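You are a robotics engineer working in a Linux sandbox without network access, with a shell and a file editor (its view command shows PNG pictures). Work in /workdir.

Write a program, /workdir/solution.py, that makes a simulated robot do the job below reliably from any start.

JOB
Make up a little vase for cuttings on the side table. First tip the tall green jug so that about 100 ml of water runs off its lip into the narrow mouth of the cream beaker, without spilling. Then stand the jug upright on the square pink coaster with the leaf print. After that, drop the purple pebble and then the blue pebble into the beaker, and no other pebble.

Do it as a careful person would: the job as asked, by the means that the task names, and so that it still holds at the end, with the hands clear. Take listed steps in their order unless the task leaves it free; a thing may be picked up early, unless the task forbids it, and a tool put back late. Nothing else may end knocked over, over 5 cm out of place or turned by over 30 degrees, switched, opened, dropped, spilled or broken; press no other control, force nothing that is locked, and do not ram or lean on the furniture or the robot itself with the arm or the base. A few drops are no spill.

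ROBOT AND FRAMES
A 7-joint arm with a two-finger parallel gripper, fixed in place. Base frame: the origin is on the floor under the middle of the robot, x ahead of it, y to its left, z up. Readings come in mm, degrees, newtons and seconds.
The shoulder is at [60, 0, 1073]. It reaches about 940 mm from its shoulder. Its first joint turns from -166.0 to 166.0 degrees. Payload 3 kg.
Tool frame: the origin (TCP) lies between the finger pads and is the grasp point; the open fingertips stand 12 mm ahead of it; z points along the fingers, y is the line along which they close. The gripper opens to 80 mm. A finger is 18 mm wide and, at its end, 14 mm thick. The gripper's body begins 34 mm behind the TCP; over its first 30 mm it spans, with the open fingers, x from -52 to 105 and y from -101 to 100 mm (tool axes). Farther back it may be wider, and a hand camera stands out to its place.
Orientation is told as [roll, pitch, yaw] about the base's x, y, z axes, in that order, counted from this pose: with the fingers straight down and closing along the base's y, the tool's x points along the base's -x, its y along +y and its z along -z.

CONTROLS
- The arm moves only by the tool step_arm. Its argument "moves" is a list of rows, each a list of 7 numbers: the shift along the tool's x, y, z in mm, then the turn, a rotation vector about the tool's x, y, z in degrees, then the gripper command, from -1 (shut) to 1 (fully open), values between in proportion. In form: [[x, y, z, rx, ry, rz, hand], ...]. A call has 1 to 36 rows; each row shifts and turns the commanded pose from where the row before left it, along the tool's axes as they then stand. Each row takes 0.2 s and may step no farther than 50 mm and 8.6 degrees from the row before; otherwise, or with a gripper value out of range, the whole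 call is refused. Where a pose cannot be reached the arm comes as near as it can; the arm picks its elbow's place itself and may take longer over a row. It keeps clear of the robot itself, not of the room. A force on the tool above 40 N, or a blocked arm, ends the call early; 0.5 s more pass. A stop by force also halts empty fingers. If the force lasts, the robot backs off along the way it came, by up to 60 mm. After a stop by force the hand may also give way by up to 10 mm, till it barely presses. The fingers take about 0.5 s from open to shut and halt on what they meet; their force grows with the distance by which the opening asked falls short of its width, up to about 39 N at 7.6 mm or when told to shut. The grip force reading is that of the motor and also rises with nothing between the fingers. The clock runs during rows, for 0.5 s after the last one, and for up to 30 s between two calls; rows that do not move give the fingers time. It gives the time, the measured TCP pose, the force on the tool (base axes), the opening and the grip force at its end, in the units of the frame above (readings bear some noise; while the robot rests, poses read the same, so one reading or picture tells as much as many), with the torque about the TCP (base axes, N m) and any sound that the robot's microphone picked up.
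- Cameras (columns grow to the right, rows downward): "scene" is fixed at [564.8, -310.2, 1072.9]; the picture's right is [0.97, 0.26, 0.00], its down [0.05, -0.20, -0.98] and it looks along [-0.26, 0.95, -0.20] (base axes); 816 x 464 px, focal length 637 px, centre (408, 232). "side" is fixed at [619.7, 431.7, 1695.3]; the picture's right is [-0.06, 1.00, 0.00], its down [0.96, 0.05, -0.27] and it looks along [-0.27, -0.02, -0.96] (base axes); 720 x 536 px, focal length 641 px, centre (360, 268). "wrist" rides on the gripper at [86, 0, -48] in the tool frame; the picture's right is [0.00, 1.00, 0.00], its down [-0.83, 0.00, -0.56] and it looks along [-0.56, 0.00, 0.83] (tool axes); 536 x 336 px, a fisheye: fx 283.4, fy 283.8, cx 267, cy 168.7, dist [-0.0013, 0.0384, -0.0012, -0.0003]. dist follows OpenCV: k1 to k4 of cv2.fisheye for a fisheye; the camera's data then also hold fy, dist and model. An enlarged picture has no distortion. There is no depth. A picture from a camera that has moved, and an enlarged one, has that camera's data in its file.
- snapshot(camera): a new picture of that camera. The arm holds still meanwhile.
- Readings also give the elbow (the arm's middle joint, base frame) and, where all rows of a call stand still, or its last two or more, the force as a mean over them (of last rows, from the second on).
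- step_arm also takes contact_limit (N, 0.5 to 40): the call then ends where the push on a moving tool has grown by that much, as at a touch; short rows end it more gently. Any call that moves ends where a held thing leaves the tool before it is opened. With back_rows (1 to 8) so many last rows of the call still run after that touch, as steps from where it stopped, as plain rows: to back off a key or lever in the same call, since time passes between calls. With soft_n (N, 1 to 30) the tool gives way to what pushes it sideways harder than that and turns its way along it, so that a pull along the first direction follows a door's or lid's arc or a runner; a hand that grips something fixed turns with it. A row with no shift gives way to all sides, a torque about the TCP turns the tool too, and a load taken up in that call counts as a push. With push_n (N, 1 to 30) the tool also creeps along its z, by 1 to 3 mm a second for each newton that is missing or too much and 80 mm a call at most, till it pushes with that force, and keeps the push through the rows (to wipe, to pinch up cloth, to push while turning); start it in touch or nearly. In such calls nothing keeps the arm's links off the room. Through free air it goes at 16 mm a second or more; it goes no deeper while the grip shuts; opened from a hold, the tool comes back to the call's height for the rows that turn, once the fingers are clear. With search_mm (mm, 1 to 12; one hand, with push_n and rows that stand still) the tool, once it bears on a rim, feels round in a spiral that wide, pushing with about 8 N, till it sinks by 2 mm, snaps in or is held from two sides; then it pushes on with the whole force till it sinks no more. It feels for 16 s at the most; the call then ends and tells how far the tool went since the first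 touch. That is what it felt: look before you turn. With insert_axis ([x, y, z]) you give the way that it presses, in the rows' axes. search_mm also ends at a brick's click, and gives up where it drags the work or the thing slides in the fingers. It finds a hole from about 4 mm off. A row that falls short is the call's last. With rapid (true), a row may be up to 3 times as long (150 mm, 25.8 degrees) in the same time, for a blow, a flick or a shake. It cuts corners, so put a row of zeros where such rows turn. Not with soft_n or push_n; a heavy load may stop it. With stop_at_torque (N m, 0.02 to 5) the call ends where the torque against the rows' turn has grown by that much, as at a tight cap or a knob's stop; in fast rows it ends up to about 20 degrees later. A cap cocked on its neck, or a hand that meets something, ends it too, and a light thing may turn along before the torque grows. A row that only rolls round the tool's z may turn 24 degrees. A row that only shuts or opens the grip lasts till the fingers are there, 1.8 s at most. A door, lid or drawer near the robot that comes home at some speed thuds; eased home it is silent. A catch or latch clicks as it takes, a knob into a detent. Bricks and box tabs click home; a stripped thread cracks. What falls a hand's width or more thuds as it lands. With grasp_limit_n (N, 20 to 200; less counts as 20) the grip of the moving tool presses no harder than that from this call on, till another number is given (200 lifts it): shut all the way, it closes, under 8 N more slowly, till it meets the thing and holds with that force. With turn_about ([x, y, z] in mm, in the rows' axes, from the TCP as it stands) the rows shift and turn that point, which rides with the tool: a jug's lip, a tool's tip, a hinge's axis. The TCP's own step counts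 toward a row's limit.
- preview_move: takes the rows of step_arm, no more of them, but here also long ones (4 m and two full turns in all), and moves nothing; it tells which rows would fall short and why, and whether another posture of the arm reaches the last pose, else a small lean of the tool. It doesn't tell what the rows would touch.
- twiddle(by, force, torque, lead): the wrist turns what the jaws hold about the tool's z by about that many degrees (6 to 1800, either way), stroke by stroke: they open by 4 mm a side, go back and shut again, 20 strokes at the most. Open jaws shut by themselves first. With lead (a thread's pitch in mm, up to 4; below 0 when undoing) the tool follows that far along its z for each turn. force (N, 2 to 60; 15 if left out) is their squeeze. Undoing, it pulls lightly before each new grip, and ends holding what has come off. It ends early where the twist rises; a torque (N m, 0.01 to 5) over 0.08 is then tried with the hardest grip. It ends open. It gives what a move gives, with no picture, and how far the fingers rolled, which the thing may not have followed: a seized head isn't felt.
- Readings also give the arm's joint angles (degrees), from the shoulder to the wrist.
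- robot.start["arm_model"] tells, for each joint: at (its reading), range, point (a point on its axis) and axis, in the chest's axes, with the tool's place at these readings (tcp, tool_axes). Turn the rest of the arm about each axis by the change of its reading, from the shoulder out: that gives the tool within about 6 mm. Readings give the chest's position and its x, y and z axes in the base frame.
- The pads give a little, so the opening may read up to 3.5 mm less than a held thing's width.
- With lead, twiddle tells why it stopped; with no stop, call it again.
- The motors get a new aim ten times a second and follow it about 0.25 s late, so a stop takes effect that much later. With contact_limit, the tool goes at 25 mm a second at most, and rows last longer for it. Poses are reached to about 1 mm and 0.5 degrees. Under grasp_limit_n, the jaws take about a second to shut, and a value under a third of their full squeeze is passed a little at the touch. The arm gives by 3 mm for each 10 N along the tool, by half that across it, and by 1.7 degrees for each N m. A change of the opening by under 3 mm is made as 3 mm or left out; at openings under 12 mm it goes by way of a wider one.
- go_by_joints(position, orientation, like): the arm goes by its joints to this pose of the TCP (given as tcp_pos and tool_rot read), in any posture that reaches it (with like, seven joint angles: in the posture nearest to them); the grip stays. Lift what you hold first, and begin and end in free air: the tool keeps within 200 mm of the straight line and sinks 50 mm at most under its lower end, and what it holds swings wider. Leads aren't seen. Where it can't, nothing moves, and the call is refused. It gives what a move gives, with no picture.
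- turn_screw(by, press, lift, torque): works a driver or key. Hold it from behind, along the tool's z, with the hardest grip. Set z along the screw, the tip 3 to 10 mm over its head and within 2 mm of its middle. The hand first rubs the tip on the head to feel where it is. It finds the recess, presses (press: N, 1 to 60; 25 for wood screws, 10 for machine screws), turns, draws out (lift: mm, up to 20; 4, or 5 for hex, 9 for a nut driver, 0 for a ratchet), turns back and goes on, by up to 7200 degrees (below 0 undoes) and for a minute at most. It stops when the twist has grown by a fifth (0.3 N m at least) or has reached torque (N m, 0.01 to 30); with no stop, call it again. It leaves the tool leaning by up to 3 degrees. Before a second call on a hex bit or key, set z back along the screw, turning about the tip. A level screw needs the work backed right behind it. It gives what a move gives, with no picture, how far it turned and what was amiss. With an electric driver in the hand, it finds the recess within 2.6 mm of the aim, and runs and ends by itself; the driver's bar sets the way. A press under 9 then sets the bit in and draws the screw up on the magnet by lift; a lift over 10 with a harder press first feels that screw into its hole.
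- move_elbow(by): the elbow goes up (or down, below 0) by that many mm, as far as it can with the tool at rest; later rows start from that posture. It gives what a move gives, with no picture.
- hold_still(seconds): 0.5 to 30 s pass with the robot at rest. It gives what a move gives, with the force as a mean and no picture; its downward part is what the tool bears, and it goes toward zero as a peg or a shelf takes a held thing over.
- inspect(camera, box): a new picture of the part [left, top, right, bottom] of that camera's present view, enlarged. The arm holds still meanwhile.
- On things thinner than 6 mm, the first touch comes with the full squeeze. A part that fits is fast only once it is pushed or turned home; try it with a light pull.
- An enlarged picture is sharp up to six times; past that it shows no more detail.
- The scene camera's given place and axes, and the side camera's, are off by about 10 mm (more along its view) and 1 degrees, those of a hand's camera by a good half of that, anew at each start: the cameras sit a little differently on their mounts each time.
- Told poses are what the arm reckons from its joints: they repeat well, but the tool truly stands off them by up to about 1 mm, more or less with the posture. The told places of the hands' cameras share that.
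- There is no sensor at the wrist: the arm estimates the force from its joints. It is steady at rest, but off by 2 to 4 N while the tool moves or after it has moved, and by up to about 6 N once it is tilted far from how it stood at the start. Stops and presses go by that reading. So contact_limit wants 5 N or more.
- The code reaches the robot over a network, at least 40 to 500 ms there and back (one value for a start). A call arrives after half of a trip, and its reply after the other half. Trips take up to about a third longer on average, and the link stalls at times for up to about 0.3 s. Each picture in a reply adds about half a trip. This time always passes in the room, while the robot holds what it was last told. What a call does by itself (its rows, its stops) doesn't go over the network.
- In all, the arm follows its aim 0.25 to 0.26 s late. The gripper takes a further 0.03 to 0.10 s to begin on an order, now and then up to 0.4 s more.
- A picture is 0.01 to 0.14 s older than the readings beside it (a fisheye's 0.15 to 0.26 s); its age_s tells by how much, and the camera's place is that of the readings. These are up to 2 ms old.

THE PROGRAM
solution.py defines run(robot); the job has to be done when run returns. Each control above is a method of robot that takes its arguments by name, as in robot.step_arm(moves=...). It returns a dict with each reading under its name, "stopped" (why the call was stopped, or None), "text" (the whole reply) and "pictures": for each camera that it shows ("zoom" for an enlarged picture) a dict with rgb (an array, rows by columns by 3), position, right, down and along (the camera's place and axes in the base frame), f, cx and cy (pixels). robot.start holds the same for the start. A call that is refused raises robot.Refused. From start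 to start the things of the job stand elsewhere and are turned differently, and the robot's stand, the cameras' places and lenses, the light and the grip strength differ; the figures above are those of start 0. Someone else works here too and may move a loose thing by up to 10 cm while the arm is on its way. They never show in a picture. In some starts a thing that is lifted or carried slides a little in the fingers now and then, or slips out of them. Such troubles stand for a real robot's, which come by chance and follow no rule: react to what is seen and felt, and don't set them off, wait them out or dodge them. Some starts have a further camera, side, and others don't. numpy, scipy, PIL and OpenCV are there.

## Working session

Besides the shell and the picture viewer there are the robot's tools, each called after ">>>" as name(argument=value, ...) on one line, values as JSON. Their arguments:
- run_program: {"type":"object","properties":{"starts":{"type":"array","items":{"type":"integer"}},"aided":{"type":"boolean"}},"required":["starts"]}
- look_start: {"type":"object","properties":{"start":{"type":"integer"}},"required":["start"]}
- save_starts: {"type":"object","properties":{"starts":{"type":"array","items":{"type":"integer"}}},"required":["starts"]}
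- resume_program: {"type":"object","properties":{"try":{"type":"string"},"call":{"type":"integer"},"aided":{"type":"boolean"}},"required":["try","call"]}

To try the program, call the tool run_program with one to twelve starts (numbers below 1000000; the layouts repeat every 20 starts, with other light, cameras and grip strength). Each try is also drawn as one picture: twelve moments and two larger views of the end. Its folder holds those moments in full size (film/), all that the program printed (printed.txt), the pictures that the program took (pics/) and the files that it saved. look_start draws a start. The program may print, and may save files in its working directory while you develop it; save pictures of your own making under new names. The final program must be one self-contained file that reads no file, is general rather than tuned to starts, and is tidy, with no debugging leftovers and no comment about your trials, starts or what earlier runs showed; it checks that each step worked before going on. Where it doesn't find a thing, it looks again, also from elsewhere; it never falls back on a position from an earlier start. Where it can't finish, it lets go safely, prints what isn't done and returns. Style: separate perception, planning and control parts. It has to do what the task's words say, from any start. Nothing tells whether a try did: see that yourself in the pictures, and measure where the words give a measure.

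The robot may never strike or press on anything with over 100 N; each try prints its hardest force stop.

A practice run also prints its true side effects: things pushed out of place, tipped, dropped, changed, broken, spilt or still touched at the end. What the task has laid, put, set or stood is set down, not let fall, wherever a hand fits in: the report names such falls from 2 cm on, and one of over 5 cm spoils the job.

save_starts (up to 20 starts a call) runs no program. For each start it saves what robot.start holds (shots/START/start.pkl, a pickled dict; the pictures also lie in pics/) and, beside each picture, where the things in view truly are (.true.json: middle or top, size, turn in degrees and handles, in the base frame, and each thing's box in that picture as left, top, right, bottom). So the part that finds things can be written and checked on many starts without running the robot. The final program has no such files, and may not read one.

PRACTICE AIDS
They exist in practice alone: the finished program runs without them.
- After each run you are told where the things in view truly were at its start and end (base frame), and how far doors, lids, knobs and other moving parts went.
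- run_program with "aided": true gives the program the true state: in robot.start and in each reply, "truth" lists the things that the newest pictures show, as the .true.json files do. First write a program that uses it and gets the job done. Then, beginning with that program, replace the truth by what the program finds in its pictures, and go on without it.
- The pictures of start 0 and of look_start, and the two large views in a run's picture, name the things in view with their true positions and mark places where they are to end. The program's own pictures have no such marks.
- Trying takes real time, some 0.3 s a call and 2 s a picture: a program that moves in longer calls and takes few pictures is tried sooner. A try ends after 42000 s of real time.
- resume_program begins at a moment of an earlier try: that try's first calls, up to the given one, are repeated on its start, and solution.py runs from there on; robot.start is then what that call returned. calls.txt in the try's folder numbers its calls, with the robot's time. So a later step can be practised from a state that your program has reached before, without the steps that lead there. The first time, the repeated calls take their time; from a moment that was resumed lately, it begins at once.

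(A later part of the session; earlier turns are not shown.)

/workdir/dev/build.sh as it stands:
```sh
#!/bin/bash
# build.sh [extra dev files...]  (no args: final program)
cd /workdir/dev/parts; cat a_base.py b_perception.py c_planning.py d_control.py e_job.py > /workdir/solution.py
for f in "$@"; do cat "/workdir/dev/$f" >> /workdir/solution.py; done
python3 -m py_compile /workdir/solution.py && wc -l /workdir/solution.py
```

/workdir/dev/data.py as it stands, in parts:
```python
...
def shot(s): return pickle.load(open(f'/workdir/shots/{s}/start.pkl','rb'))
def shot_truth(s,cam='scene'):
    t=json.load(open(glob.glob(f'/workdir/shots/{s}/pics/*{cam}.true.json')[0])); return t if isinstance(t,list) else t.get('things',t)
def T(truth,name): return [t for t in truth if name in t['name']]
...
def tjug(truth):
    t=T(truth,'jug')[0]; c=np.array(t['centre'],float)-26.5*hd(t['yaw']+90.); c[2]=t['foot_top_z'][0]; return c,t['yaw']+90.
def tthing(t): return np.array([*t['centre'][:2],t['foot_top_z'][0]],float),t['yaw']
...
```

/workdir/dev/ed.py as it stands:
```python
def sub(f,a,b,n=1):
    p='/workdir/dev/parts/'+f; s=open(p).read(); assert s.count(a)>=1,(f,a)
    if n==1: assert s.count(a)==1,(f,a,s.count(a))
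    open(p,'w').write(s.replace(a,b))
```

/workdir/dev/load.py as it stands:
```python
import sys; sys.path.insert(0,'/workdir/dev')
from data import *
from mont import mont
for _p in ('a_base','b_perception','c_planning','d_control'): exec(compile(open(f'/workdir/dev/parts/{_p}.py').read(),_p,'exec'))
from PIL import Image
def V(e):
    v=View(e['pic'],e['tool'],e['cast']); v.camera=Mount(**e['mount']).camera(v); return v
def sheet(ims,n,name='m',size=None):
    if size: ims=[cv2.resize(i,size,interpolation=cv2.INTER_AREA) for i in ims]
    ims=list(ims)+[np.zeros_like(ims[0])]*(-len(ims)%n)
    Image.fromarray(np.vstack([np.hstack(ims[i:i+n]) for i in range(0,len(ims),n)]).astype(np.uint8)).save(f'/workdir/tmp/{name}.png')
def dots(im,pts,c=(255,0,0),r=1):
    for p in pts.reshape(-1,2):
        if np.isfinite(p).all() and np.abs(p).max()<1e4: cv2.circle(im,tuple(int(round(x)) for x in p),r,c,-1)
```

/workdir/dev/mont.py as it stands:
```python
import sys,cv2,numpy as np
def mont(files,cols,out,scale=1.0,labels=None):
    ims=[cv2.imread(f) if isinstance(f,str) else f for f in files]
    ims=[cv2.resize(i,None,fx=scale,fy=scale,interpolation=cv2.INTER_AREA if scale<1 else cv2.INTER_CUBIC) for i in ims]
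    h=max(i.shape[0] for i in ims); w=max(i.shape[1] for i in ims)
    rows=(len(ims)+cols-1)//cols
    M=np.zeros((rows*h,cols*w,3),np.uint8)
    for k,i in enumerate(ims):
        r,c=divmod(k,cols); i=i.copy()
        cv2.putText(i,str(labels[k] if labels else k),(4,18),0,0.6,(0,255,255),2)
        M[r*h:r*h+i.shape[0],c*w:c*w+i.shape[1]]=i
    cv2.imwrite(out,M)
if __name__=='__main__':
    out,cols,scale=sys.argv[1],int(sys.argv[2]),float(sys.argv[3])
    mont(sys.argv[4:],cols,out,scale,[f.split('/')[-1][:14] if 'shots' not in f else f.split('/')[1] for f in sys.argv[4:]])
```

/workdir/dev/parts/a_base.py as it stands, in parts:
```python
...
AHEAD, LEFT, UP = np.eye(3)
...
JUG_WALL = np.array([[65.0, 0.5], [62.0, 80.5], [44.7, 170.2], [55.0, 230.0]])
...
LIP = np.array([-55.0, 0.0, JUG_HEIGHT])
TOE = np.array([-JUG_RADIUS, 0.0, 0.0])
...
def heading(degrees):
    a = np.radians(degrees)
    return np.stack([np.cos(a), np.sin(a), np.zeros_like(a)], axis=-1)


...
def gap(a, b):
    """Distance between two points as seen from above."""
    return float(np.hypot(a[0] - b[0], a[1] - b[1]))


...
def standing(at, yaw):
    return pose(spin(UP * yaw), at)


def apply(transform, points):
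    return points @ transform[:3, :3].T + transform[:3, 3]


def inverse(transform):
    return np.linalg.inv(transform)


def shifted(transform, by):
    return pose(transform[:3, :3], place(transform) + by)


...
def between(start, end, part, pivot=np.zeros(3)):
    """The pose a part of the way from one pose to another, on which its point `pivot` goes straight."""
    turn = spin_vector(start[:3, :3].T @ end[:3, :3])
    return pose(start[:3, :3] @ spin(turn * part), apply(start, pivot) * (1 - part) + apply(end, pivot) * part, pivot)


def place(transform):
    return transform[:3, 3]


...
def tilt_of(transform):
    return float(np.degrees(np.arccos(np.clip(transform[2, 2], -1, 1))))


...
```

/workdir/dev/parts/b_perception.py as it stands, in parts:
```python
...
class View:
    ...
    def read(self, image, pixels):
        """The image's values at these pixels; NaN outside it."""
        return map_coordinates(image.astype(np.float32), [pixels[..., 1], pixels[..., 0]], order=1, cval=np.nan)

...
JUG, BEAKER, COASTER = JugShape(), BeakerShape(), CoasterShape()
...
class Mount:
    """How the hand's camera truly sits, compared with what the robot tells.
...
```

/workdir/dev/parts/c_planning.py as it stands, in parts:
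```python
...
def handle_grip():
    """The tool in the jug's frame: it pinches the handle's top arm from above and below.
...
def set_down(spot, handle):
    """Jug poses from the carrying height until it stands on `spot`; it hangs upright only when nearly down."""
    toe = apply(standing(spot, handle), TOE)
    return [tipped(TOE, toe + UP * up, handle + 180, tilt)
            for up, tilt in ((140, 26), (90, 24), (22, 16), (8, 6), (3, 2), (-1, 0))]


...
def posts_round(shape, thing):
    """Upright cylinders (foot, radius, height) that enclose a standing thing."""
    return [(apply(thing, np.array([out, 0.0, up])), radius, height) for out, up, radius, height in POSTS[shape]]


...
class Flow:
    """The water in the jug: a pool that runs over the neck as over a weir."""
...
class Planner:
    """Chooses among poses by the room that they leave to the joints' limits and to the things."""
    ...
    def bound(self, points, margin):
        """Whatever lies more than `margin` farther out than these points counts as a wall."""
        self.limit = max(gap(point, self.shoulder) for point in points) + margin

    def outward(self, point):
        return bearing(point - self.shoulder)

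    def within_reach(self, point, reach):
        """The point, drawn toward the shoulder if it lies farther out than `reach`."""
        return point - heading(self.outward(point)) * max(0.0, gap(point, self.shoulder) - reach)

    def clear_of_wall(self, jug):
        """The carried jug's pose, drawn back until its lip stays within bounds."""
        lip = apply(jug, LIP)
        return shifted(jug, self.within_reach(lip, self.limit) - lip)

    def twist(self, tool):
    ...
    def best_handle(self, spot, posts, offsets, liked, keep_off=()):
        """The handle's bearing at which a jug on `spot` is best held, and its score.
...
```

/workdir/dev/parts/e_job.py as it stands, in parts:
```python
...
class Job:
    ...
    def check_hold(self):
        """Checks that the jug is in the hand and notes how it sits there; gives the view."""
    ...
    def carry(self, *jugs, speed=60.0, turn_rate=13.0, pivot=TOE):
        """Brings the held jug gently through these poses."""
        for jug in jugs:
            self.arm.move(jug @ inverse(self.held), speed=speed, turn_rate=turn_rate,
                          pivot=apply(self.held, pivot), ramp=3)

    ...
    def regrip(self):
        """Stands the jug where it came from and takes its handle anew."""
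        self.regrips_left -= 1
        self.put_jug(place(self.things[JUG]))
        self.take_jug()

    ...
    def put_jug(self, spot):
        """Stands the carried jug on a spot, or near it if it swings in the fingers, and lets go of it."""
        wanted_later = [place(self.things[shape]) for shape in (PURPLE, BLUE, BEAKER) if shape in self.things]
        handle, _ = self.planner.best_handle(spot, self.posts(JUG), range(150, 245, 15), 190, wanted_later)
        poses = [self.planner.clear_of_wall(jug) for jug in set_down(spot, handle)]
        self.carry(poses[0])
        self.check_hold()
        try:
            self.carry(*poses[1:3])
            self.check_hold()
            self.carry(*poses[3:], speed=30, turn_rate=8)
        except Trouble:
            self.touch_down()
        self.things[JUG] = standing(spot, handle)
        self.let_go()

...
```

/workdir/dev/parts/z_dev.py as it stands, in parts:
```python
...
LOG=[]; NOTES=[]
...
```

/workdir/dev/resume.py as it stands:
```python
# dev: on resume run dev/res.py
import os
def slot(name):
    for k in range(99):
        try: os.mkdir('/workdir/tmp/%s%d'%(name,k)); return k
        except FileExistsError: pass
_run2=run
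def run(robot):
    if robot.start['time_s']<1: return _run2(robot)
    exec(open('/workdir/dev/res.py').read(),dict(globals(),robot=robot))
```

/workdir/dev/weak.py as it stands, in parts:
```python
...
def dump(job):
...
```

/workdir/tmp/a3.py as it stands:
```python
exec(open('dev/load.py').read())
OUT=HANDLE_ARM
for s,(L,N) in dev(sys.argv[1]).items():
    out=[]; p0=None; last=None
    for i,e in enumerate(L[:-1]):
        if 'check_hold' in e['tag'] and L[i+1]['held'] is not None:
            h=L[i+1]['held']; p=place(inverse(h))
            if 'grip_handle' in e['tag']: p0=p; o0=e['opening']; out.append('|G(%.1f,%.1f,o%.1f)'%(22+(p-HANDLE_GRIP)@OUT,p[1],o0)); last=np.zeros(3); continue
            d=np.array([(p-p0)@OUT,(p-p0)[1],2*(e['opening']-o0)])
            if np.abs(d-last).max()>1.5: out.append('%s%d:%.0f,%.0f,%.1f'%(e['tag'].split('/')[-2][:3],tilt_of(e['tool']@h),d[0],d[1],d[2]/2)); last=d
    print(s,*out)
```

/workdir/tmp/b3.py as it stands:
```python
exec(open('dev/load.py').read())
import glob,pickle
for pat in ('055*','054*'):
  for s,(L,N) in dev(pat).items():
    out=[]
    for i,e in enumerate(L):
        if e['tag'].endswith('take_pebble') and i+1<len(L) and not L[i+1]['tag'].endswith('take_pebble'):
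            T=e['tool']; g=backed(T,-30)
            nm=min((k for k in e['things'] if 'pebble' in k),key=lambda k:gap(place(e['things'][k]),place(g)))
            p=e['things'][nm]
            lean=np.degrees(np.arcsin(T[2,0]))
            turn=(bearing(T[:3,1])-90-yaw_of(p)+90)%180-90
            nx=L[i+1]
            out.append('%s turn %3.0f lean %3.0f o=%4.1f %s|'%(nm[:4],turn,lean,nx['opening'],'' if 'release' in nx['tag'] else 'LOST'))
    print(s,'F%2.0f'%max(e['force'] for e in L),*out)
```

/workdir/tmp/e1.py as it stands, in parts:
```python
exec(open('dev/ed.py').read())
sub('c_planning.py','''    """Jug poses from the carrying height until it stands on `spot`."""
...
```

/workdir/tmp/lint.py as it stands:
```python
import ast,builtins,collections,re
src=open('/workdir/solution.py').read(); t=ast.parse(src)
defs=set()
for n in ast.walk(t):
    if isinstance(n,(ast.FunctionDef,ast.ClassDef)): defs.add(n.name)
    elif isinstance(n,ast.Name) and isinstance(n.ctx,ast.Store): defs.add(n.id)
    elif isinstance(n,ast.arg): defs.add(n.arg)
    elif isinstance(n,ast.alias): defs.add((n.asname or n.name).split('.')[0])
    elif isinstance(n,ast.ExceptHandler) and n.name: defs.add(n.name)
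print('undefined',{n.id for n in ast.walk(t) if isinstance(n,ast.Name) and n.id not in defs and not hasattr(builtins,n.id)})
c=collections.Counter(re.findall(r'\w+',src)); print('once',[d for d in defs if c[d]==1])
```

```bash
cd /workdir && cat > tmp/b5.py <<'E'
exec(open('dev/load.py').read())
ang=heading(np.arange(0,360,6.))
zs=np.r_[0.5,np.arange(10,231,10.)]
pts=np.vstack([ang*np.interp(z,JUG_WALL[:,1],JUG_WALL[:,0])+UP*z for z in zs]+[ang*r for r in (20,40,55)])
def clear(poses,posts,table):
    way=[between(a,b,p,TOE) for a,b in zip(poses,poses[1:]) for p in np.linspace(0,1,8)]
    out=[]
    for foot,r,h in posts:
        P=np.vstack([apply(j,pts) for j in way])-foot
        out.append(np.hypot(np.maximum(0,np.hypot(P[:,0],P[:,1])-r),P[:,2]-np.clip(P[:,2],0,h)).min())
    return out,way
for s in range(20):
    st=shot(s); tr=sum([shot_truth(s,c) for c in ('side','scene')],[])
    pl=Planner(st); c,y=tjug(tr); jug=standing(c,y)
    bk=standing(*tthing(T(tr,'beaker')[0])); co=standing(*tthing(T(tr,'coaster')[0])); pb=[standing(*tthing(t)) for t in T(tr,'pebble')[:3]]
    pl.bound([place(jug),place(bk),place(co)],60)
    posts=posts_round(BEAKER,bk)+[p for b in pb for p in posts_round(BLUE,b)]
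    row=[]
    for spot in (place(co)+UP*5,place(jug)):
        h,sc=pl.best_handle(spot,posts,range(150,245,15),190,[place(b) for b in pb[:2]]+[place(bk)])
        raw=set_down(spot,h); poses=[pl.clear_of_wall(j) for j in raw]
        d,way=clear(poses,posts,690)
        room=min(pl.room(j@handle_grip(),690,posts,sideways=True) for j in way[::4])
        row.append('off %3.0f pull %s bk %3.0f peb %3.0f room %3.0f'%((h-pl.outward(spot))%360,[int(gap(place(a),place(b))) for a,b in zip(raw,poses)][2:],d[0],min(d[1:]),room))
    print(s,*row,sep=' | ')
E
python3 tmp/b5.py
```

```text
0 | off 195 pull [55, 16, 1, 0] bk  84 peb 214 room  40 | off 210 pull [0, 0, 0, 0] bk  40 peb 110 room  40
1 | off 195 pull [55, 16, 1, 0] bk   6 peb  99 room  40 | off 210 pull [0, 0, 0, 0] bk 125 peb  77 room  40
2 | off 195 pull [55, 16, 1, 0] bk  56 peb 170 room  40 | off 210 pull [0, 0, 0, 0] bk  49 peb 100 room  40
3 | off 195 pull [55, 16, 1, 0] bk   9 peb 118 room  40 | off 225 pull [0, 0, 0, 0] bk  91 peb  41 room  40
4 | off 210 pull [45, 9, 0, 0] bk  54 peb 100 room  40 | off 195 pull [0, 0, 0, 0] bk 125 peb  72 room  40
5 | off 210 pull [45, 9, 0, 0] bk 124 peb  78 room  40 | off 195 pull [0, 0, 0, 0] bk 116 peb  54 room  40
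6 | off 195 pull [55, 16, 1, 0] bk 108 peb  72 room  40 | off 195 pull [0, 0, 0, 0] bk 154 peb  59 room  40
7 | off 195 pull [55, 16, 1, 0] bk  74 peb  66 room  40 | off 210 pull [0, 0, 0, 0] bk 162 peb  86 room  40
8 | off 195 pull [55, 16, 1, 0] bk 116 peb  59 room  40 | off 210 pull [0, 0, 0, 0] bk 119 peb  21 room  40
9 | off 210 pull [44, 9, 0, 0] bk  62 peb  52 room  40 | off 225 pull [0, 0, 0, 0] bk 136 peb  36 room  40
10 | off 195 pull [55, 16, 1, 0] bk 144 peb 209 room  40 | off 240 pull [0, 0, 0, 0] bk  48 peb  76 room  40
11 | off 210 pull [44, 9, 0, 0] bk  79 peb  45 room  40 | off 195 pull [0, 0, 0, 0] bk  44 peb  95 room  40
12 | off 195 pull [55, 16, 1, 0] bk 136 peb  47 room  40 | off 210 pull [0, 0, 0, 0] bk 145 peb  35 room  40
13 | off 195 pull [55, 16, 1, 0] bk 101 peb  74 room  40 | off 225 pull [0, 0, 0, 0] bk 118 peb  52 room  40
14 | off 195 pull [55, 16, 1, 0] bk  96 peb 237 room  40 | off 210 pull [0, 0, 0, 0] bk  60 peb  70 room  40
15 | off 195 pull [55, 16, 1, 0] bk  63 peb 167 room  40 | off 195 pull [0, 0, 0, 0] bk  25 peb 102 room  40
16 | off 195 pull [55, 16, 1, 0] bk 103 peb  56 room  40 | off 195 pull [0, 0, 0, 0] bk 152 peb  97 room  40
17 | off 195 pull [55, 16, 1, 0] bk 142 peb 109 room  40 | off 210 pull [0, 0, 0, 0] bk 128 peb  53 room  40
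18 | off 210 pull [44, 9, 0, 0] bk  16 peb 156 room  40 | off 210 pull [0, 0, 0, 0] bk  47 peb  57 room  40
19 | off 195 pull [55, 16, 1, 0] bk  26 peb 199 room  40 | off 195 pull [0, 0, 0, 0] bk  76 peb 121 room  40
```

```bash
cd /workdir && cat > tmp/e2.py <<'E'
exec(open('dev/ed.py').read())
sub('c_planning.py','''        """The carried jug's pose, drawn back until its lip stays within bounds."""
        lip = apply(jug, LIP)
        return shifted(jug, self.within_reach(lip, self.limit) - lip)
''','''        """The carried jug's pose, drawn back until its lip stays within bounds, and raised by as much."""
        lip = apply(jug, LIP)
        back = self.within_reach(lip, self.limit) - lip
        return shifted(jug, back + UP * np.linalg.norm(back))
''')
sub('c_planning.py','(22, 16), (8, 6), (3, 2), (-1, 0))','(24, 16), (10, 6), (4, 2), (-1, 0))')
sub('e_job.py','''            self.carry(*poses[1:3])
            self.check_hold()
            self.carry(*poses[3:], speed=30''','''            self.carry(*poses[1:4])
            self.check_hold()
            self.carry(*poses[4:], speed=30''')
E
python3 tmp/e2.py; python3 tmp/b5.py | cut -c1-120; cat > dev/res.py <<'E'
L,N=pickle.load(open('/workdir/runs/055_start319/dev.pkl','rb')); e=L[20]
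job=Job(robot); job.eyes.mount=Mount(**e['mount']); job.eyes.cast=e['cast']; job.arm.command=-1
job.things={s:e['things'][s.name] for s in (JUG,BEAKER,COASTER,PURPLE,BLUE,GREY) if s.name in e['things']}
job.table=place(job.things[BEAKER])[2]; job.planner.bound([place(job.things[s]) for s in (JUG,BEAKER,COASTER)],60)
job.held=e['held']; job.sideways=True; job.pinch=place(inverse(L[17]['held'])); job.pinch_opening=12.; job.flow=Flow(261.)
job.sightings=[]
Job.recalibrate=lambda s:({0:s.things[JUG]},True) if s.sightings.clear() is None else None
print('from',place(job.things[JUG]))
try:
    job.regrip()
except Exception: print(traceback.format_exc()[-600:])
for i,x in enumerate(LOG[:-1]):
    if 'check_hold' in x['tag'] and LOG[i+1]['held'] is not None: J=x['tool']@LOG[i+1]['held']; print(x['tag'][-30:],x['opening'],round(tilt_of(J),1),np.round(apply(J,TOE)),np.round(place(inverse(LOG[i+1]['held'])),1))
print('to',place(job.things[JUG]))
pickle.dump((LOG,NOTES),open('dev.pkl','wb'))
E
dev/build.sh parts/z_dev.py resume.py; python3 tmp/lint.py; sed -n 64,70p runs/055_start319/calls.txt
```

```text
0 | off 195 pull [55, 16, 1, 0] bk  97 peb 233 room  40 | off 210 pull [0, 0, 0, 0] bk  40 peb 110 room  40
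1 | off 195 pull [55, 16, 1, 0] bk  22 peb 123 room  40 | off 210 pull [0, 0, 0, 0] bk 125 peb  77 room  40
2 | off 195 pull [55, 16, 1, 0] bk  70 peb 191 room  40 | off 210 pull [0, 0, 0, 0] bk  49 peb 100 room  40
3 | off 195 pull [55, 16, 1, 0] bk  24 peb 142 room  40 | off 225 pull [0, 0, 0, 0] bk  92 peb  41 room  40
4 | off 210 pull [45, 9, 0, 0] bk  60 peb 119 room  40 | off 195 pull [0, 0, 0, 0] bk 125 peb  72 room  40
5 | off 210 pull [45, 9, 0, 0] bk 130 peb  93 room  40 | off 195 pull [0, 0, 0, 0] bk 116 peb  55 room  40
6 | off 195 pull [55, 16, 1, 0] bk 120 peb  94 room  40 | off 195 pull [0, 0, 0, 0] bk 155 peb  59 room  40
7 | off 195 pull [55, 16, 1, 0] bk  84 peb  73 room  40 | off 210 pull [0, 0, 0, 0] bk 162 peb  86 room  40
8 | off 195 pull [55, 16, 1, 0] bk 127 peb  79 room  40 | off 210 pull [0, 0, 0, 0] bk 119 peb  21 room  40
9 | off 210 pull [44, 9, 0, 0] bk  70 peb  56 room  40 | off 225 pull [0, 0, 0, 0] bk 136 peb  36 room  40
10 | off 195 pull [55, 16, 1, 0] bk 159 peb 228 room  40 | off 240 pull [0, 0, 0, 0] bk  48 peb  76 room  40
11 | off 210 pull [44, 9, 0, 0] bk  89 peb  56 room  40 | off 195 pull [0, 0, 0, 0] bk  44 peb  95 room  40
12 | off 195 pull [55, 16, 1, 0] bk 148 peb  65 room  40 | off 210 pull [0, 0, 0, 0] bk 145 peb  35 room  40
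13 | off 195 pull [55, 16, 1, 0] bk 117 peb  96 room  40 | off 225 pull [0, 0, 0, 0] bk 118 peb  52 room  40
14 | off 195 pull [55, 16, 1, 0] bk 107 peb 255 room  40 | off 210 pull [0, 0, 0, 0] bk  61 peb  70 room  40
15 | off 195 pull [55, 16, 1, 0] bk  76 peb 172 room  40 | off 195 pull [0, 0, 0, 0] bk  25 peb 102 room  40
16 | off 195 pull [55, 16, 1, 0] bk 116 peb  76 room  40 | off 195 pull [0, 0, 0, 0] bk 152 peb  97 room  40
17 | off 195 pull [55, 16, 1, 0] bk 151 peb 130 room  40 | off 210 pull [0, 0, 0, 0] bk 128 peb  53 room  40
18 | off 210 pull [44, 9, 0, 0] bk  23 peb 172 room  40 | off 210 pull [0, 0, 0, 0] bk  47 peb  57 room  40
19 | off 195 pull [55, 16, 1, 0] bk  43 peb 216 room  40 | off 195 pull [0, 0, 0, 0] bk  76 peb 121 room  40
1690 /workdir/solution.py
undefined set()
once ['slot', 'GREY']
64 96.1 s snapshot
65 101.3 s step_arm
66 102.5 s hold_still
67 102.7 s snapshot
68 103.1 s inspect
69 108.3 s step_arm
70 109.5 s hold_still
```

>>> resume_program(try="055_start319", call=66, aided=false)

```text
start 319: the program ran to its end; ended at 166 s after 41 calls; force stops 0; side effects: enamel jug is still touched; picture: runs/100_start319/film.png
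truly, at the start (base frame, mm): enamel jug middle [532.0, 382.0, 805.0], turned -38.0 degrees; stoneware beaker middle [438.0, 528.0, 732.0], turned -150.0 degrees; printed coaster middle [602.0, 607.0, 692.0], turned -16.0 degrees; polished pebble middle [294.0, 544.0, 699.0], turned -109.0 degrees; polished pebble middle [324.0, 424.0, 699.0], turned 173.0 degrees
truly, at the end (base frame, mm): enamel jug middle [524.0, 372.0, 964.0], turned 145.0 degrees; stoneware beaker middle [438.0, 528.0, 732.0], turned -150.0 degrees; printed coaster middle [602.0, 607.0, 692.0], turned -16.0 degrees; polished pebble middle [294.0, 544.0, 699.0], turned -109.0 degrees; polished pebble middle [324.0, 424.0, 699.0], turned 173.0 degrees
from [516.10278209 360.43605766 689.8942092 ]
REGRIP [ 0.4 -7.3 -0.8]; grip/regrip/put_jug/check_hold 12.0 28.5 [546. 408. 827.] [ 91.9  -6.  178.5]
ake_jug/grip_handle/check_hold 12.0 0.5 [552. 411. 689.] [ 91.    0.6 179.2]
rip/regrip/take_jug/check_hold 11.9 14.9 [540. 395. 690.] [ 91.4   0.8 179. ]
to [515.72117834 359.74069402 689.89456413]
```

```bash
cd /workdir; dev/build.sh parts/z_dev.py
```

```text
1680 /workdir/solution.py
```

>>> run_program(starts=[400,402,404,405,406,407,408,409,410,417,418,419], aided=false)

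```text
start 400: the program ran to its end; ended at 283 s after 181 calls; force stops 0; side effects: none; picture: runs/101_start400/film.png
truly, at the start (base frame, mm): enamel jug middle [512.0, 413.0, 805.0], turned 135.0 degrees; stoneware beaker middle [415.0, 521.0, 732.0], turned 84.0 degrees; printed coaster middle [647.0, 566.0, 692.0], turned -70.0 degrees; polished pebble middle [340.0, 421.0, 699.0], turned -94.0 degrees; polished pebble middle [286.0, 482.0, 699.0], turned 102.0 degrees
truly, at the end (base frame, mm): enamel jug middle [633.0, 544.0, 810.0], turned 148.0 degrees; stoneware beaker middle [415.0, 521.0, 732.0], turned 83.0 degrees; printed coaster middle [647.0, 566.0, 692.0], turned -70.0 degrees; polished pebble middle [416.0, 518.0, 703.0], turned -73.0 degrees; polished pebble middle [414.0, 507.0, 721.0], turned 86.0 degrees; polished pebble middle [460.0, 672.0, 699.0], turned -135.0 degrees; side table middle [489.0, 517.0, 347.0], turned -135.0 degrees
fill 224 6; lvl 0; pour 224 72 82.4 90.6; lvl 50; pour 166 50 85.7 92.7; lvl 104; The beaker holds about 104 ml.
in 1 [([0, -4], 1)]; STOP drop_pebble/release_pebble/move/follow/drive 226.8 stopped in row 6: the held thing left the tool; the commanded pose is now the measured one
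trouble@ drop_pebble/release_pebble/move/follow/drive 227 stopped in row 6: the held thing left the tool; the commanded pose is 
in 0 [([0, -4], 1)]; in 1 [([2, -2], 0)]; The job is done.
t 283.2 F 28.4

start 402: the program ran to its end; ended at 244 s after 155 calls; force stops 0; side effects: none; picture: runs/101_start402/film.png
truly, at the start (base frame, mm): enamel jug middle [546.0, 364.0, 805.0], turned 135.0 degrees; stoneware beaker middle [451.0, 486.0, 732.0], turned 99.0 degrees; printed coaster middle [657.0, 520.0, 692.0], turned -28.0 degrees; polished pebble middle [386.0, 407.0, 699.0], turned -89.0 degrees; polished pebble middle [352.0, 460.0, 699.0], turned -138.0 degrees
truly, at the end (base frame, mm): enamel jug middle [640.0, 498.0, 810.0], turned 145.0 degrees; stoneware beaker middle [451.0, 486.0, 732.0], turned 99.0 degrees; printed coaster middle [657.0, 520.0, 692.0], turned -28.0 degrees; polished pebble middle [450.0, 489.0, 703.0], turned -100.0 degrees; polished pebble middle [465.0, 475.0, 715.0], turned -141.0 degrees; polished pebble middle [494.0, 623.0, 699.0], turned -135.0 degrees; side table middle [523.0, 467.0, 347.0], turned -135.0 degrees
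fill 236 6; lvl 0; pour 236 72 81.3 89.5; lvl 43; pour 185 57 83.9 91.2; lvl 93; The beaker holds about 93 ml.
in 1 [([-2, 2], 1)]; in 1 [([-2, 2], 1), ([12, -11], 1)]; The job is done.
t 243.9 F 27.5

start 404: the program ran to its end; ended at 288 s after 194 calls; force stops 0; side effects: none; picture: runs/101_start404/film.png
truly, at the start (base frame, mm): enamel jug middle [468.0, 284.0, 805.0], turned -41.0 degrees; stoneware beaker middle [413.0, 498.0, 732.0], turned -135.0 degrees; printed coaster middle [595.0, 467.0, 692.0], turned 24.0 degrees; polished pebble middle [393.0, 406.0, 699.0], turned 7.0 degrees; polished pebble middle [266.0, 361.0, 699.0], turned 39.0 degrees
truly, at the end (base frame, mm): enamel jug middle [586.0, 442.0, 810.0], turned 159.0 degrees; stoneware beaker middle [413.0, 498.0, 732.0], turned -135.0 degrees; printed coaster middle [595.0, 467.0, 692.0], turned 24.0 degrees; polished pebble middle [415.0, 503.0, 703.0], turned 32.0 degrees; polished pebble middle [427.0, 498.0, 720.0], turned -29.0 degrees; polished pebble middle [438.0, 580.0, 699.0], turned -135.0 degrees; side table middle [467.0, 424.0, 347.0], turned -135.0 degrees
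fill 213 6; lvl 0; pour 213 72 81.3 89.5; lvl 18; pour 180 82 84.0 93.0; lvl 89; pour 109 11 88.2 92.1; lvl 104; The beaker holds about 104 ml.
in 1 [([3, 6], 1)]; in 1 [([2, 6], 0), ([21, -6], 0)]; The job is done.
t 287.9 F 22.7

start 405: the program ran to its end; ended at 261 s after 186 calls; force stops 0; side effects: none; picture: runs/101_start405/film.png
truly, at the start (base frame, mm): enamel jug middle [461.0, 220.0, 805.0], turned 135.0 degrees; stoneware beaker middle [358.0, 421.0, 732.0], turned -144.0 degrees; printed coaster middle [597.0, 334.0, 692.0], turned 132.0 degrees; polished pebble middle [417.0, 359.0, 699.0], turned -55.0 degrees; polished pebble middle [276.0, 284.0, 699.0], turned 47.0 degrees; polished pebble middle [409.0, 479.0, 699.0], turned -135.0 degrees
truly, at the end (base frame, mm): enamel jug middle [583.0, 311.0, 810.0], turned 151.0 degrees; stoneware beaker middle [358.0, 421.0, 732.0], turned -144.0 degrees; printed coaster middle [597.0, 334.0, 692.0], turned 132.0 degrees; polished pebble middle [353.0, 429.0, 703.0], turned -101.0 degrees; polished pebble middle [370.0, 410.0, 707.0], turned 51.0 degrees; polished pebble middle [409.0, 479.0, 699.0], turned -135.0 degrees; side table middle [437.0, 324.0, 347.0], turned -135.0 degrees
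fill 236 6; lvl 0; pour 236 72 82.7 90.8; lvl 79; pour 158 21 86.3 91.1; lvl 104; The beaker holds about 104 ml.
STOP drop_pebble/release_pebble/move/follow/drive 177.8 stopped in row 1: the held thing left the tool; the commanded pose is now the measured one
trouble@ drop_pebble/release_pebble/move/follow/drive 178 stopped in row 1: the held thing left the tool; the commanded pose is 
in 0 []; in 1 [([0, -3], 1)]; STOP drop_pebble/take_pebble/move/follow/drive 229.9 stopped in row 3: the held thing left the tool; the commanded pose is now the measured one
trouble@ drop_pebble/take_pebble/move/follow/drive 230 stopped in row 3: the held thing left the tool; the commanded pose is 
in 1 [([12, -12], 0), ([-4, 14], 1)]; The job is done.
t 261.0 F 45.6

start 406: the program ran to its end; ended at 266 s after 180 calls; force stops 0; side effects: none; picture: runs/101_start406/film.png
truly, at the start (base frame, mm): enamel jug middle [526.0, 425.0, 805.0], turned -47.0 degrees; stoneware beaker middle [344.0, 610.0, 732.0], turned -142.0 degrees; printed coaster middle [594.0, 675.0, 692.0], turned -6.0 degrees; polished pebble middle [462.0, 540.0, 699.0], turned 3.0 degrees; polished pebble middle [385.0, 529.0, 699.0], turned 81.0 degrees
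truly, at the end (base frame, mm): enamel jug middle [584.0, 652.0, 810.0], turned 157.0 degrees; stoneware beaker middle [344.0, 609.0, 732.0], turned -142.0 degrees; printed coaster middle [594.0, 675.0, 692.0], turned -6.0 degrees; polished pebble middle [361.0, 606.0, 709.0], turned 106.0 degrees; polished pebble middle [325.0, 611.0, 710.0], turned 42.0 degrees; polished pebble middle [469.0, 719.0, 699.0], turned -135.0 degrees
fill 212 6; lvl 0; pour 212 72 83.5 91.8; lvl 76; pour 137 24 87.1 92.1; lvl 102; The beaker holds about 102 ml.
in 1 [([17, -6], 1)]; trouble@ drop_pebble/take_pebble/pebble_in_place 230 the blue pebble is not where it was
in 1 [([16, -4], 1), ([-18, 0], 0)]; The job is done.
t 265.6 F 37.7

start 407: the program ran to its end; ended at 280 s after 169 calls; force stops 0; side effects: none; picture: runs/101_start407/film.png
truly, at the start (base frame, mm): enamel jug middle [469.0, 195.0, 805.0], turned -52.0 degrees; stoneware beaker middle [322.0, 418.0, 732.0], turned 36.0 degrees; printed coaster middle [537.0, 401.0, 692.0], turned -101.0 degrees; polished pebble middle [276.0, 241.0, 699.0], turned 160.0 degrees; polished pebble middle [325.0, 291.0, 699.0], turned -14.0 degrees
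truly, at the end (base frame, mm): enamel jug middle [522.0, 379.0, 810.0], turned 144.0 degrees; stoneware beaker middle [322.0, 418.0, 732.0], turned 36.0 degrees; printed coaster middle [537.0, 401.0, 692.0], turned -101.0 degrees; polished pebble middle [323.0, 426.0, 703.0], turned 153.0 degrees; polished pebble middle [316.0, 403.0, 707.0], turned -27.0 degrees; polished pebble middle [392.0, 463.0, 699.0], turned -135.0 degrees
fill 246 6; lvl 0; pour 246 72 82.0 90.1; lvl 62; pour 178 38 85.1 91.1; lvl 101; The beaker holds about 101 ml.
in 1 [([-2, 4], 1)]; in 1 [([1, 8], 1), ([-4, -14], 0)]; The job is done.
t 280.2 F 30.5

start 408: the program ran to its end; ended at 491 s after 264 calls; force stops 0; side effects: my stone on the floor; my stone was dropped, not set down; picture: runs/101_start408/film.png
truly, at the start (base frame, mm): enamel jug middle [644.0, 404.0, 805.0], turned 135.0 degrees; stoneware beaker middle [475.0, 543.0, 732.0], turned -115.0 degrees; printed coaster middle [739.0, 534.0, 692.0], turned 142.0 degrees; polished pebble middle [577.0, 478.0, 699.0], turned -65.0 degrees; polished pebble middle [484.0, 400.0, 699.0], turned -2.0 degrees
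truly, at the end (base frame, mm): enamel jug middle [722.0, 513.0, 810.0], turned 143.0 degrees; stoneware beaker middle [475.0, 543.0, 732.0], turned -115.0 degrees; printed coaster middle [739.0, 534.0, 692.0], turned 142.0 degrees; polished pebble middle [487.0, 551.0, 707.0], turned -53.0 degrees; polished pebble middle [428.0, 304.0, 14.0], turned 2.0 degrees
fill 231 6; lvl 0; pour 231 72 81.6 89.7; lvl 40; pour 181 60 84.3 91.8; lvl 93; The beaker holds about 93 ml.
in 1 [([10, 8], 0)]; STOP drop_pebble/take_pebble/move/follow/drive 254.5 stopped in row 3: the held thing left the tool; the commanded pose is now the measured one
trouble@ drop_pebble/take_pebble/move/follow/drive 254 stopped in row 3: the held thing left the tool; the commanded pose is 
trouble@ drop_pebble/take_pebble/find/travel/move 276 the arm fell short of its aim
trouble@ drop_pebble/take_pebble/find 284 the blue pebble is not to be seen
trouble@ drop_pebble/take_pebble/find/travel/move 310 the arm fell short of its aim
trouble@ drop_pebble/take_pebble/find 318 the blue pebble is not to be seen
trouble@ drop_pebble/take_pebble/find/travel/move 344 the arm fell short of its aim
trouble@ drop_pebble/take_pebble/find 352 the blue pebble is not to be seen
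trouble@ drop_pebble/take_pebble/find/travel/move 378 the arm fell short of its aim
trouble@ drop_pebble/take_pebble/find 386 the blue pebble is not to be seen
trouble@ drop_pebble/take_pebble/find/travel/move 412 the arm fell short of its aim
trouble@ drop_pebble/take_pebble/find 420 the blue pebble is not to be seen
trouble@ drop_pebble/take_pebble/find/travel/move 446 the arm fell short of its aim
trouble@ drop_pebble/take_pebble/find 454 the blue pebble is not to be seen
trouble@ drop_pebble/take_pebble/find/travel/move 480 the arm fell short of its aim
trouble@ drop_pebble/take_pebble/find 488 the blue pebble is not to be seen
trouble@ drop_pebble 489 the blue pebble is not to be seen
Stopped: the blue pebble is not to be seen. Not done: drop the blue pebble into the beaker.
t 490.5 F 24.7

start 409: the program ran to its end; ended at 253 s after 166 calls; force stops 0; side effects: none; picture: runs/101_start409/film.png
truly, at the start (base frame, mm): enamel jug middle [594.0, 282.0, 805.0], turned 135.0 degrees; stoneware beaker middle [471.0, 505.0, 732.0], turned -134.0 degrees; printed coaster middle [667.0, 480.0, 692.0], turned 153.0 degrees; polished pebble middle [503.0, 341.0, 699.0], turned -124.0 degrees; polished pebble middle [378.0, 388.0, 699.0], turned 22.0 degrees
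truly, at the end (base frame, mm): enamel jug middle [656.0, 457.0, 810.0], turned 158.0 degrees; stoneware beaker middle [471.0, 505.0, 732.0], turned -134.0 degrees; printed coaster middle [667.0, 480.0, 692.0], turned 153.0 degrees; polished pebble middle [473.0, 512.0, 703.0], turned -112.0 degrees; polished pebble middle [459.0, 519.0, 718.0], turned 24.0 degrees; polished pebble middle [542.0, 542.0, 699.0], turned -135.0 degrees; side table middle [570.0, 386.0, 347.0], turned -135.0 degrees
fill 214 6; lvl 0; pour 214 72 83.6 91.8; lvl 56; pour 146 44 86.3 92.9; lvl 102; The beaker holds about 102 ml.
trouble@ drop_pebble/take_pebble/pebble_in_place 184 the purple pebble is not where it was
in 1 [([0, 9], 1)]; in 1 [([4, 7], 1), ([-10, 16], 1)]; The job is done.
t 252.8 F 32.9

start 410: the program ran to its end; ended at 261 s after 155 calls; force stops 0; side effects: none; picture: runs/101_start410/film.png
truly, at the start (base frame, mm): enamel jug middle [495.0, 254.0, 805.0], turned 135.0 degrees; stoneware beaker middle [366.0, 310.0, 732.0], turned -39.0 degrees; printed coaster middle [665.0, 375.0, 692.0], turned -6.0 degrees; polished pebble middle [419.0, 148.0, 699.0], turned -76.0 degrees; polished pebble middle [246.0, 327.0, 699.0], turned -93.0 degrees; polished pebble middle [443.0, 513.0, 699.0], turned -135.0 degrees
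truly, at the end (base frame, mm): enamel jug middle [647.0, 356.0, 810.0], turned 136.0 degrees; stoneware beaker middle [366.0, 310.0, 732.0], turned -39.0 degrees; printed coaster middle [665.0, 375.0, 692.0], turned -6.0 degrees; polished pebble middle [363.0, 317.0, 703.0], turned -52.0 degrees; polished pebble middle [356.0, 300.0, 716.0], turned -163.0 degrees; polished pebble middle [443.0, 513.0, 699.0], turned -135.0 degrees; side table middle [471.0, 358.0, 347.0], turned -135.0 degrees
fill 218 6; lvl 0; pour 218 72 83.4 91.6; lvl 64; pour 147 36 86.4 92.4; lvl 97; The beaker holds about 97 ml.
in 1 [([-3, 7], 1)]; in 1 [([-2, 7], 1), ([-10, -12], 1)]; The job is done.
t 261.2 F 33.4

start 417: the program ran to its end; ended at 307 s after 166 calls; force stops 0; side effects: none; picture: runs/101_start417/film.png
truly, at the start (base frame, mm): enamel jug middle [533.0, 363.0, 805.0], turned 135.0 degrees; stoneware beaker middle [382.0, 545.0, 733.0], turned 53.0 degrees; printed coaster middle [660.0, 494.0, 693.0], turned 90.0 degrees; polished pebble middle [385.0, 427.0, 699.0], turned -26.0 degrees; polished pebble middle [438.0, 452.0, 700.0], turned -58.0 degrees
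truly, at the end (base frame, mm): enamel jug middle [645.0, 473.0, 810.0], turned 144.0 degrees; stoneware beaker middle [382.0, 545.0, 733.0], turned 53.0 degrees; printed coaster middle [660.0, 494.0, 692.0], turned 90.0 degrees; polished pebble middle [382.0, 553.0, 703.0], turned -24.0 degrees; polished pebble middle [376.0, 530.0, 708.0], turned -20.0 degrees; polished pebble middle [481.0, 622.0, 700.0], turned -135.0 degrees
fill 271 6; lvl 0; pour 271 72 81.3 89.4; lvl 80; pour 192 20 84.3 88.9; lvl 104; The beaker holds about 104 ml.
trouble@ drop_pebble/take_pebble/pebble_in_place 222 the purple pebble is not where it was
in 1 [([-1, 4], 1)]; in 1 [([1, 8], 1), ([-5, -14], 1)]; The job is done.
t 306.7 F 37.4

start 418: the program ran to its end; ended at 322 s after 196 calls; force stops 0; side effects: none; picture: runs/101_start418/film.png
truly, at the start (base frame, mm): enamel jug middle [509.0, 330.0, 805.0], turned -133.0 degrees; stoneware beaker middle [464.0, 509.0, 732.0], turned -50.0 degrees; printed coaster middle [614.0, 504.0, 692.0], turned 42.0 degrees; polished pebble middle [363.0, 403.0, 699.0], turned -172.0 degrees; polished pebble middle [288.0, 435.0, 699.0], turned -94.0 degrees
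truly, at the end (base frame, mm): enamel jug middle [606.0, 478.0, 810.0], turned 162.0 degrees; stoneware beaker middle [464.0, 509.0, 732.0], turned -50.0 degrees; printed coaster middle [614.0, 504.0, 692.0], turned 42.0 degrees; polished pebble middle [469.0, 510.0, 703.0], turned 61.0 degrees; polished pebble middle [473.0, 525.0, 719.0], turned 161.0 degrees; polished pebble middle [477.0, 619.0, 699.0], turned -135.0 degrees; side table middle [505.0, 463.0, 347.0], turned -135.0 degrees
fill 259 6; lvl 0; pour 259 72 81.0 89.1; lvl 86; pour 186 14 84.8 89.0; lvl 102; The beaker holds about 102 ml.
STOP drop_pebble/release_pebble/move/follow/drive 228.3 stopped in row 4: the held thing left the tool; the commanded pose is now the measured one
trouble@ drop_pebble/release_pebble/move/follow/drive 228 stopped in row 4: the held thing left the tool; the commanded pose is 
in 0 []; in 1 [([6, 0], 1)]; in 1 [([5, 1], 1), ([11, 19], 0)]; The job is done.
t 322.1 F 22.6

start 419: the program ran to its end; ended at 297 s after 177 calls; force stops 0; side effects: none; picture: runs/101_start419/film.png
truly, at the start (base frame, mm): enamel jug middle [532.0, 382.0, 805.0], turned -38.0 degrees; stoneware beaker middle [438.0, 528.0, 732.0], turned -150.0 degrees; printed coaster middle [602.0, 608.0, 692.0], turned -16.0 degrees; polished pebble middle [293.0, 544.0, 699.0], turned -109.0 degrees; polished pebble middle [324.0, 424.0, 699.0], turned 173.0 degrees
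truly, at the end (base frame, mm): enamel jug middle [589.0, 585.0, 810.0], turned 152.0 degrees; stoneware beaker middle [438.0, 528.0, 732.0], turned -150.0 degrees; printed coaster middle [602.0, 608.0, 692.0], turned -16.0 degrees; polished pebble middle [436.0, 526.0, 703.0], turned -93.0 degrees; polished pebble middle [442.0, 514.0, 720.0], turned 140.0 degrees; polished pebble middle [455.0, 663.0, 699.0], turned -135.0 degrees; side table middle [483.0, 507.0, 347.0], turned -135.0 degrees
fill 259 6; lvl 0; pour 259 72 82.2 90.2; lvl 82; pour 175 18 84.9 89.4; lvl 103; The beaker holds about 103 ml.
in 1 [([-1, -1], 1)]; in 1 [([4, -14], 1), ([-4, 0], 0)]; The job is done.
t 296.4 F 41.5
```

```bash
cd /workdir; sed -i "s/for pat in ('055\*','054\*')/for pat in sys.argv[1:]/" tmp/b3.py; python3 tmp/b3.py '101*'; python3 tmp/a3.py '101*'
```

```text
400 F28 purp turn   0 lean   0 o=25.4 | blue turn -30 lean   0 o= 0.0 LOST| blue turn -90 lean  45 o=34.1 |
402 F28 purp turn   0 lean -16 o=25.5 | blue turn   0 lean -16 o=25.5 |
404 F23 purp turn  45 lean -16 o=29.6 | blue turn  -0 lean  -0 o=25.7 |
405 F46 purp turn -45 lean -16 o= 0.0 LOST| purp turn  -0 lean -16 o=25.4 | blue turn  15 lean  -0 o=49.7 LOST| blue turn  -0 lean  -0 o=25.9 |
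406 F38 purp turn -15 lean   0 o=26.6 | blue turn  -0 lean -16 o=49.4 LOST| blue turn  15 lean -16 o=26.2 |
407 F30 purp turn   0 lean  -0 o=25.7 | blue turn -30 lean   0 o=28.4 |
408 F25 purp turn -90 lean  -0 o=34.1 | blue turn -30 lean   0 o=50.4 LOST|
409 F33 purp turn   0 lean  -0 o=49.9 LOST| purp turn  -0 lean  -0 o=25.6 | blue turn  -0 lean   0 o=25.9 |
410 F33 purp turn   0 lean  -0 o=25.6 | blue turn  30 lean  16 o=27.0 |
417 F37 purp turn  90 lean   0 o=49.9 LOST| purp turn  60 lean  45 o=30.1 | blue turn   0 lean -16 o=25.3 |
418 F23 purp turn   0 lean  -0 o= 0.0 LOST| purp turn  -0 lean  -0 o=26.0 | blue turn   0 lean   0 o=25.7 |
419 F42 purp turn -15 lean   0 o=26.0 | blue turn  -0 lean  -0 o=26.0 |
400 |G(23.5,0.3,o12.0) pou74:-2,-1,0.1 pee74:0,-0,0.0 put26:-2,-1,-0.1
402 |G(22.2,0.4,o11.9) pou74:-0,-2,0.0
404 |G(20.3,0.4,o12.1) pou73:3,-1,0.0 pou78:2,-2,1.6 pou74:4,-2,0.8 pee75:2,-1,0.4 pou74:4,-1,0.4 pee74:2,-2,0.0
405 |G(22.1,0.7,o12.0) pou73:2,-1,0.0 pou80:0,-1,0.0
406 |G(21.9,0.1,o11.8) pou73:2,-0,0.0 pee74:1,-0,0.0 pou74:3,-0,0.0 pee74:0,-0,0.0
407 |G(22.6,0.8,o11.9) pee72:2,-0,0.0 pou74:-1,0,0.0 pee74:1,-2,0.0 pou84:-1,-1,0.0 pee73:1,-2,0.0
408 |G(21.9,0.6,o12.0) pou79:0,-2,0.9 pou82:0,-1,0.7
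409 |G(21.4,0.5,o11.8)
410 |G(21.7,0.8,o11.8)
417 |G(24.1,0.9,o11.8) pou78:-2,-0,0.4 pee73:-0,-0,0.4 pou82:-2,-1,0.4 pee74:-0,-0,0.4 pee73:2,-1,0.0 put26:-1,-1,0.0
418 |G(21.6,0.2,o12.1) pou81:2,-1,0.7 pee74:0,-0,0.7 put29:0,-1,-0.2
419 |G(22.6,0.9,o12.0) pou83:-0,-2,0.0
```

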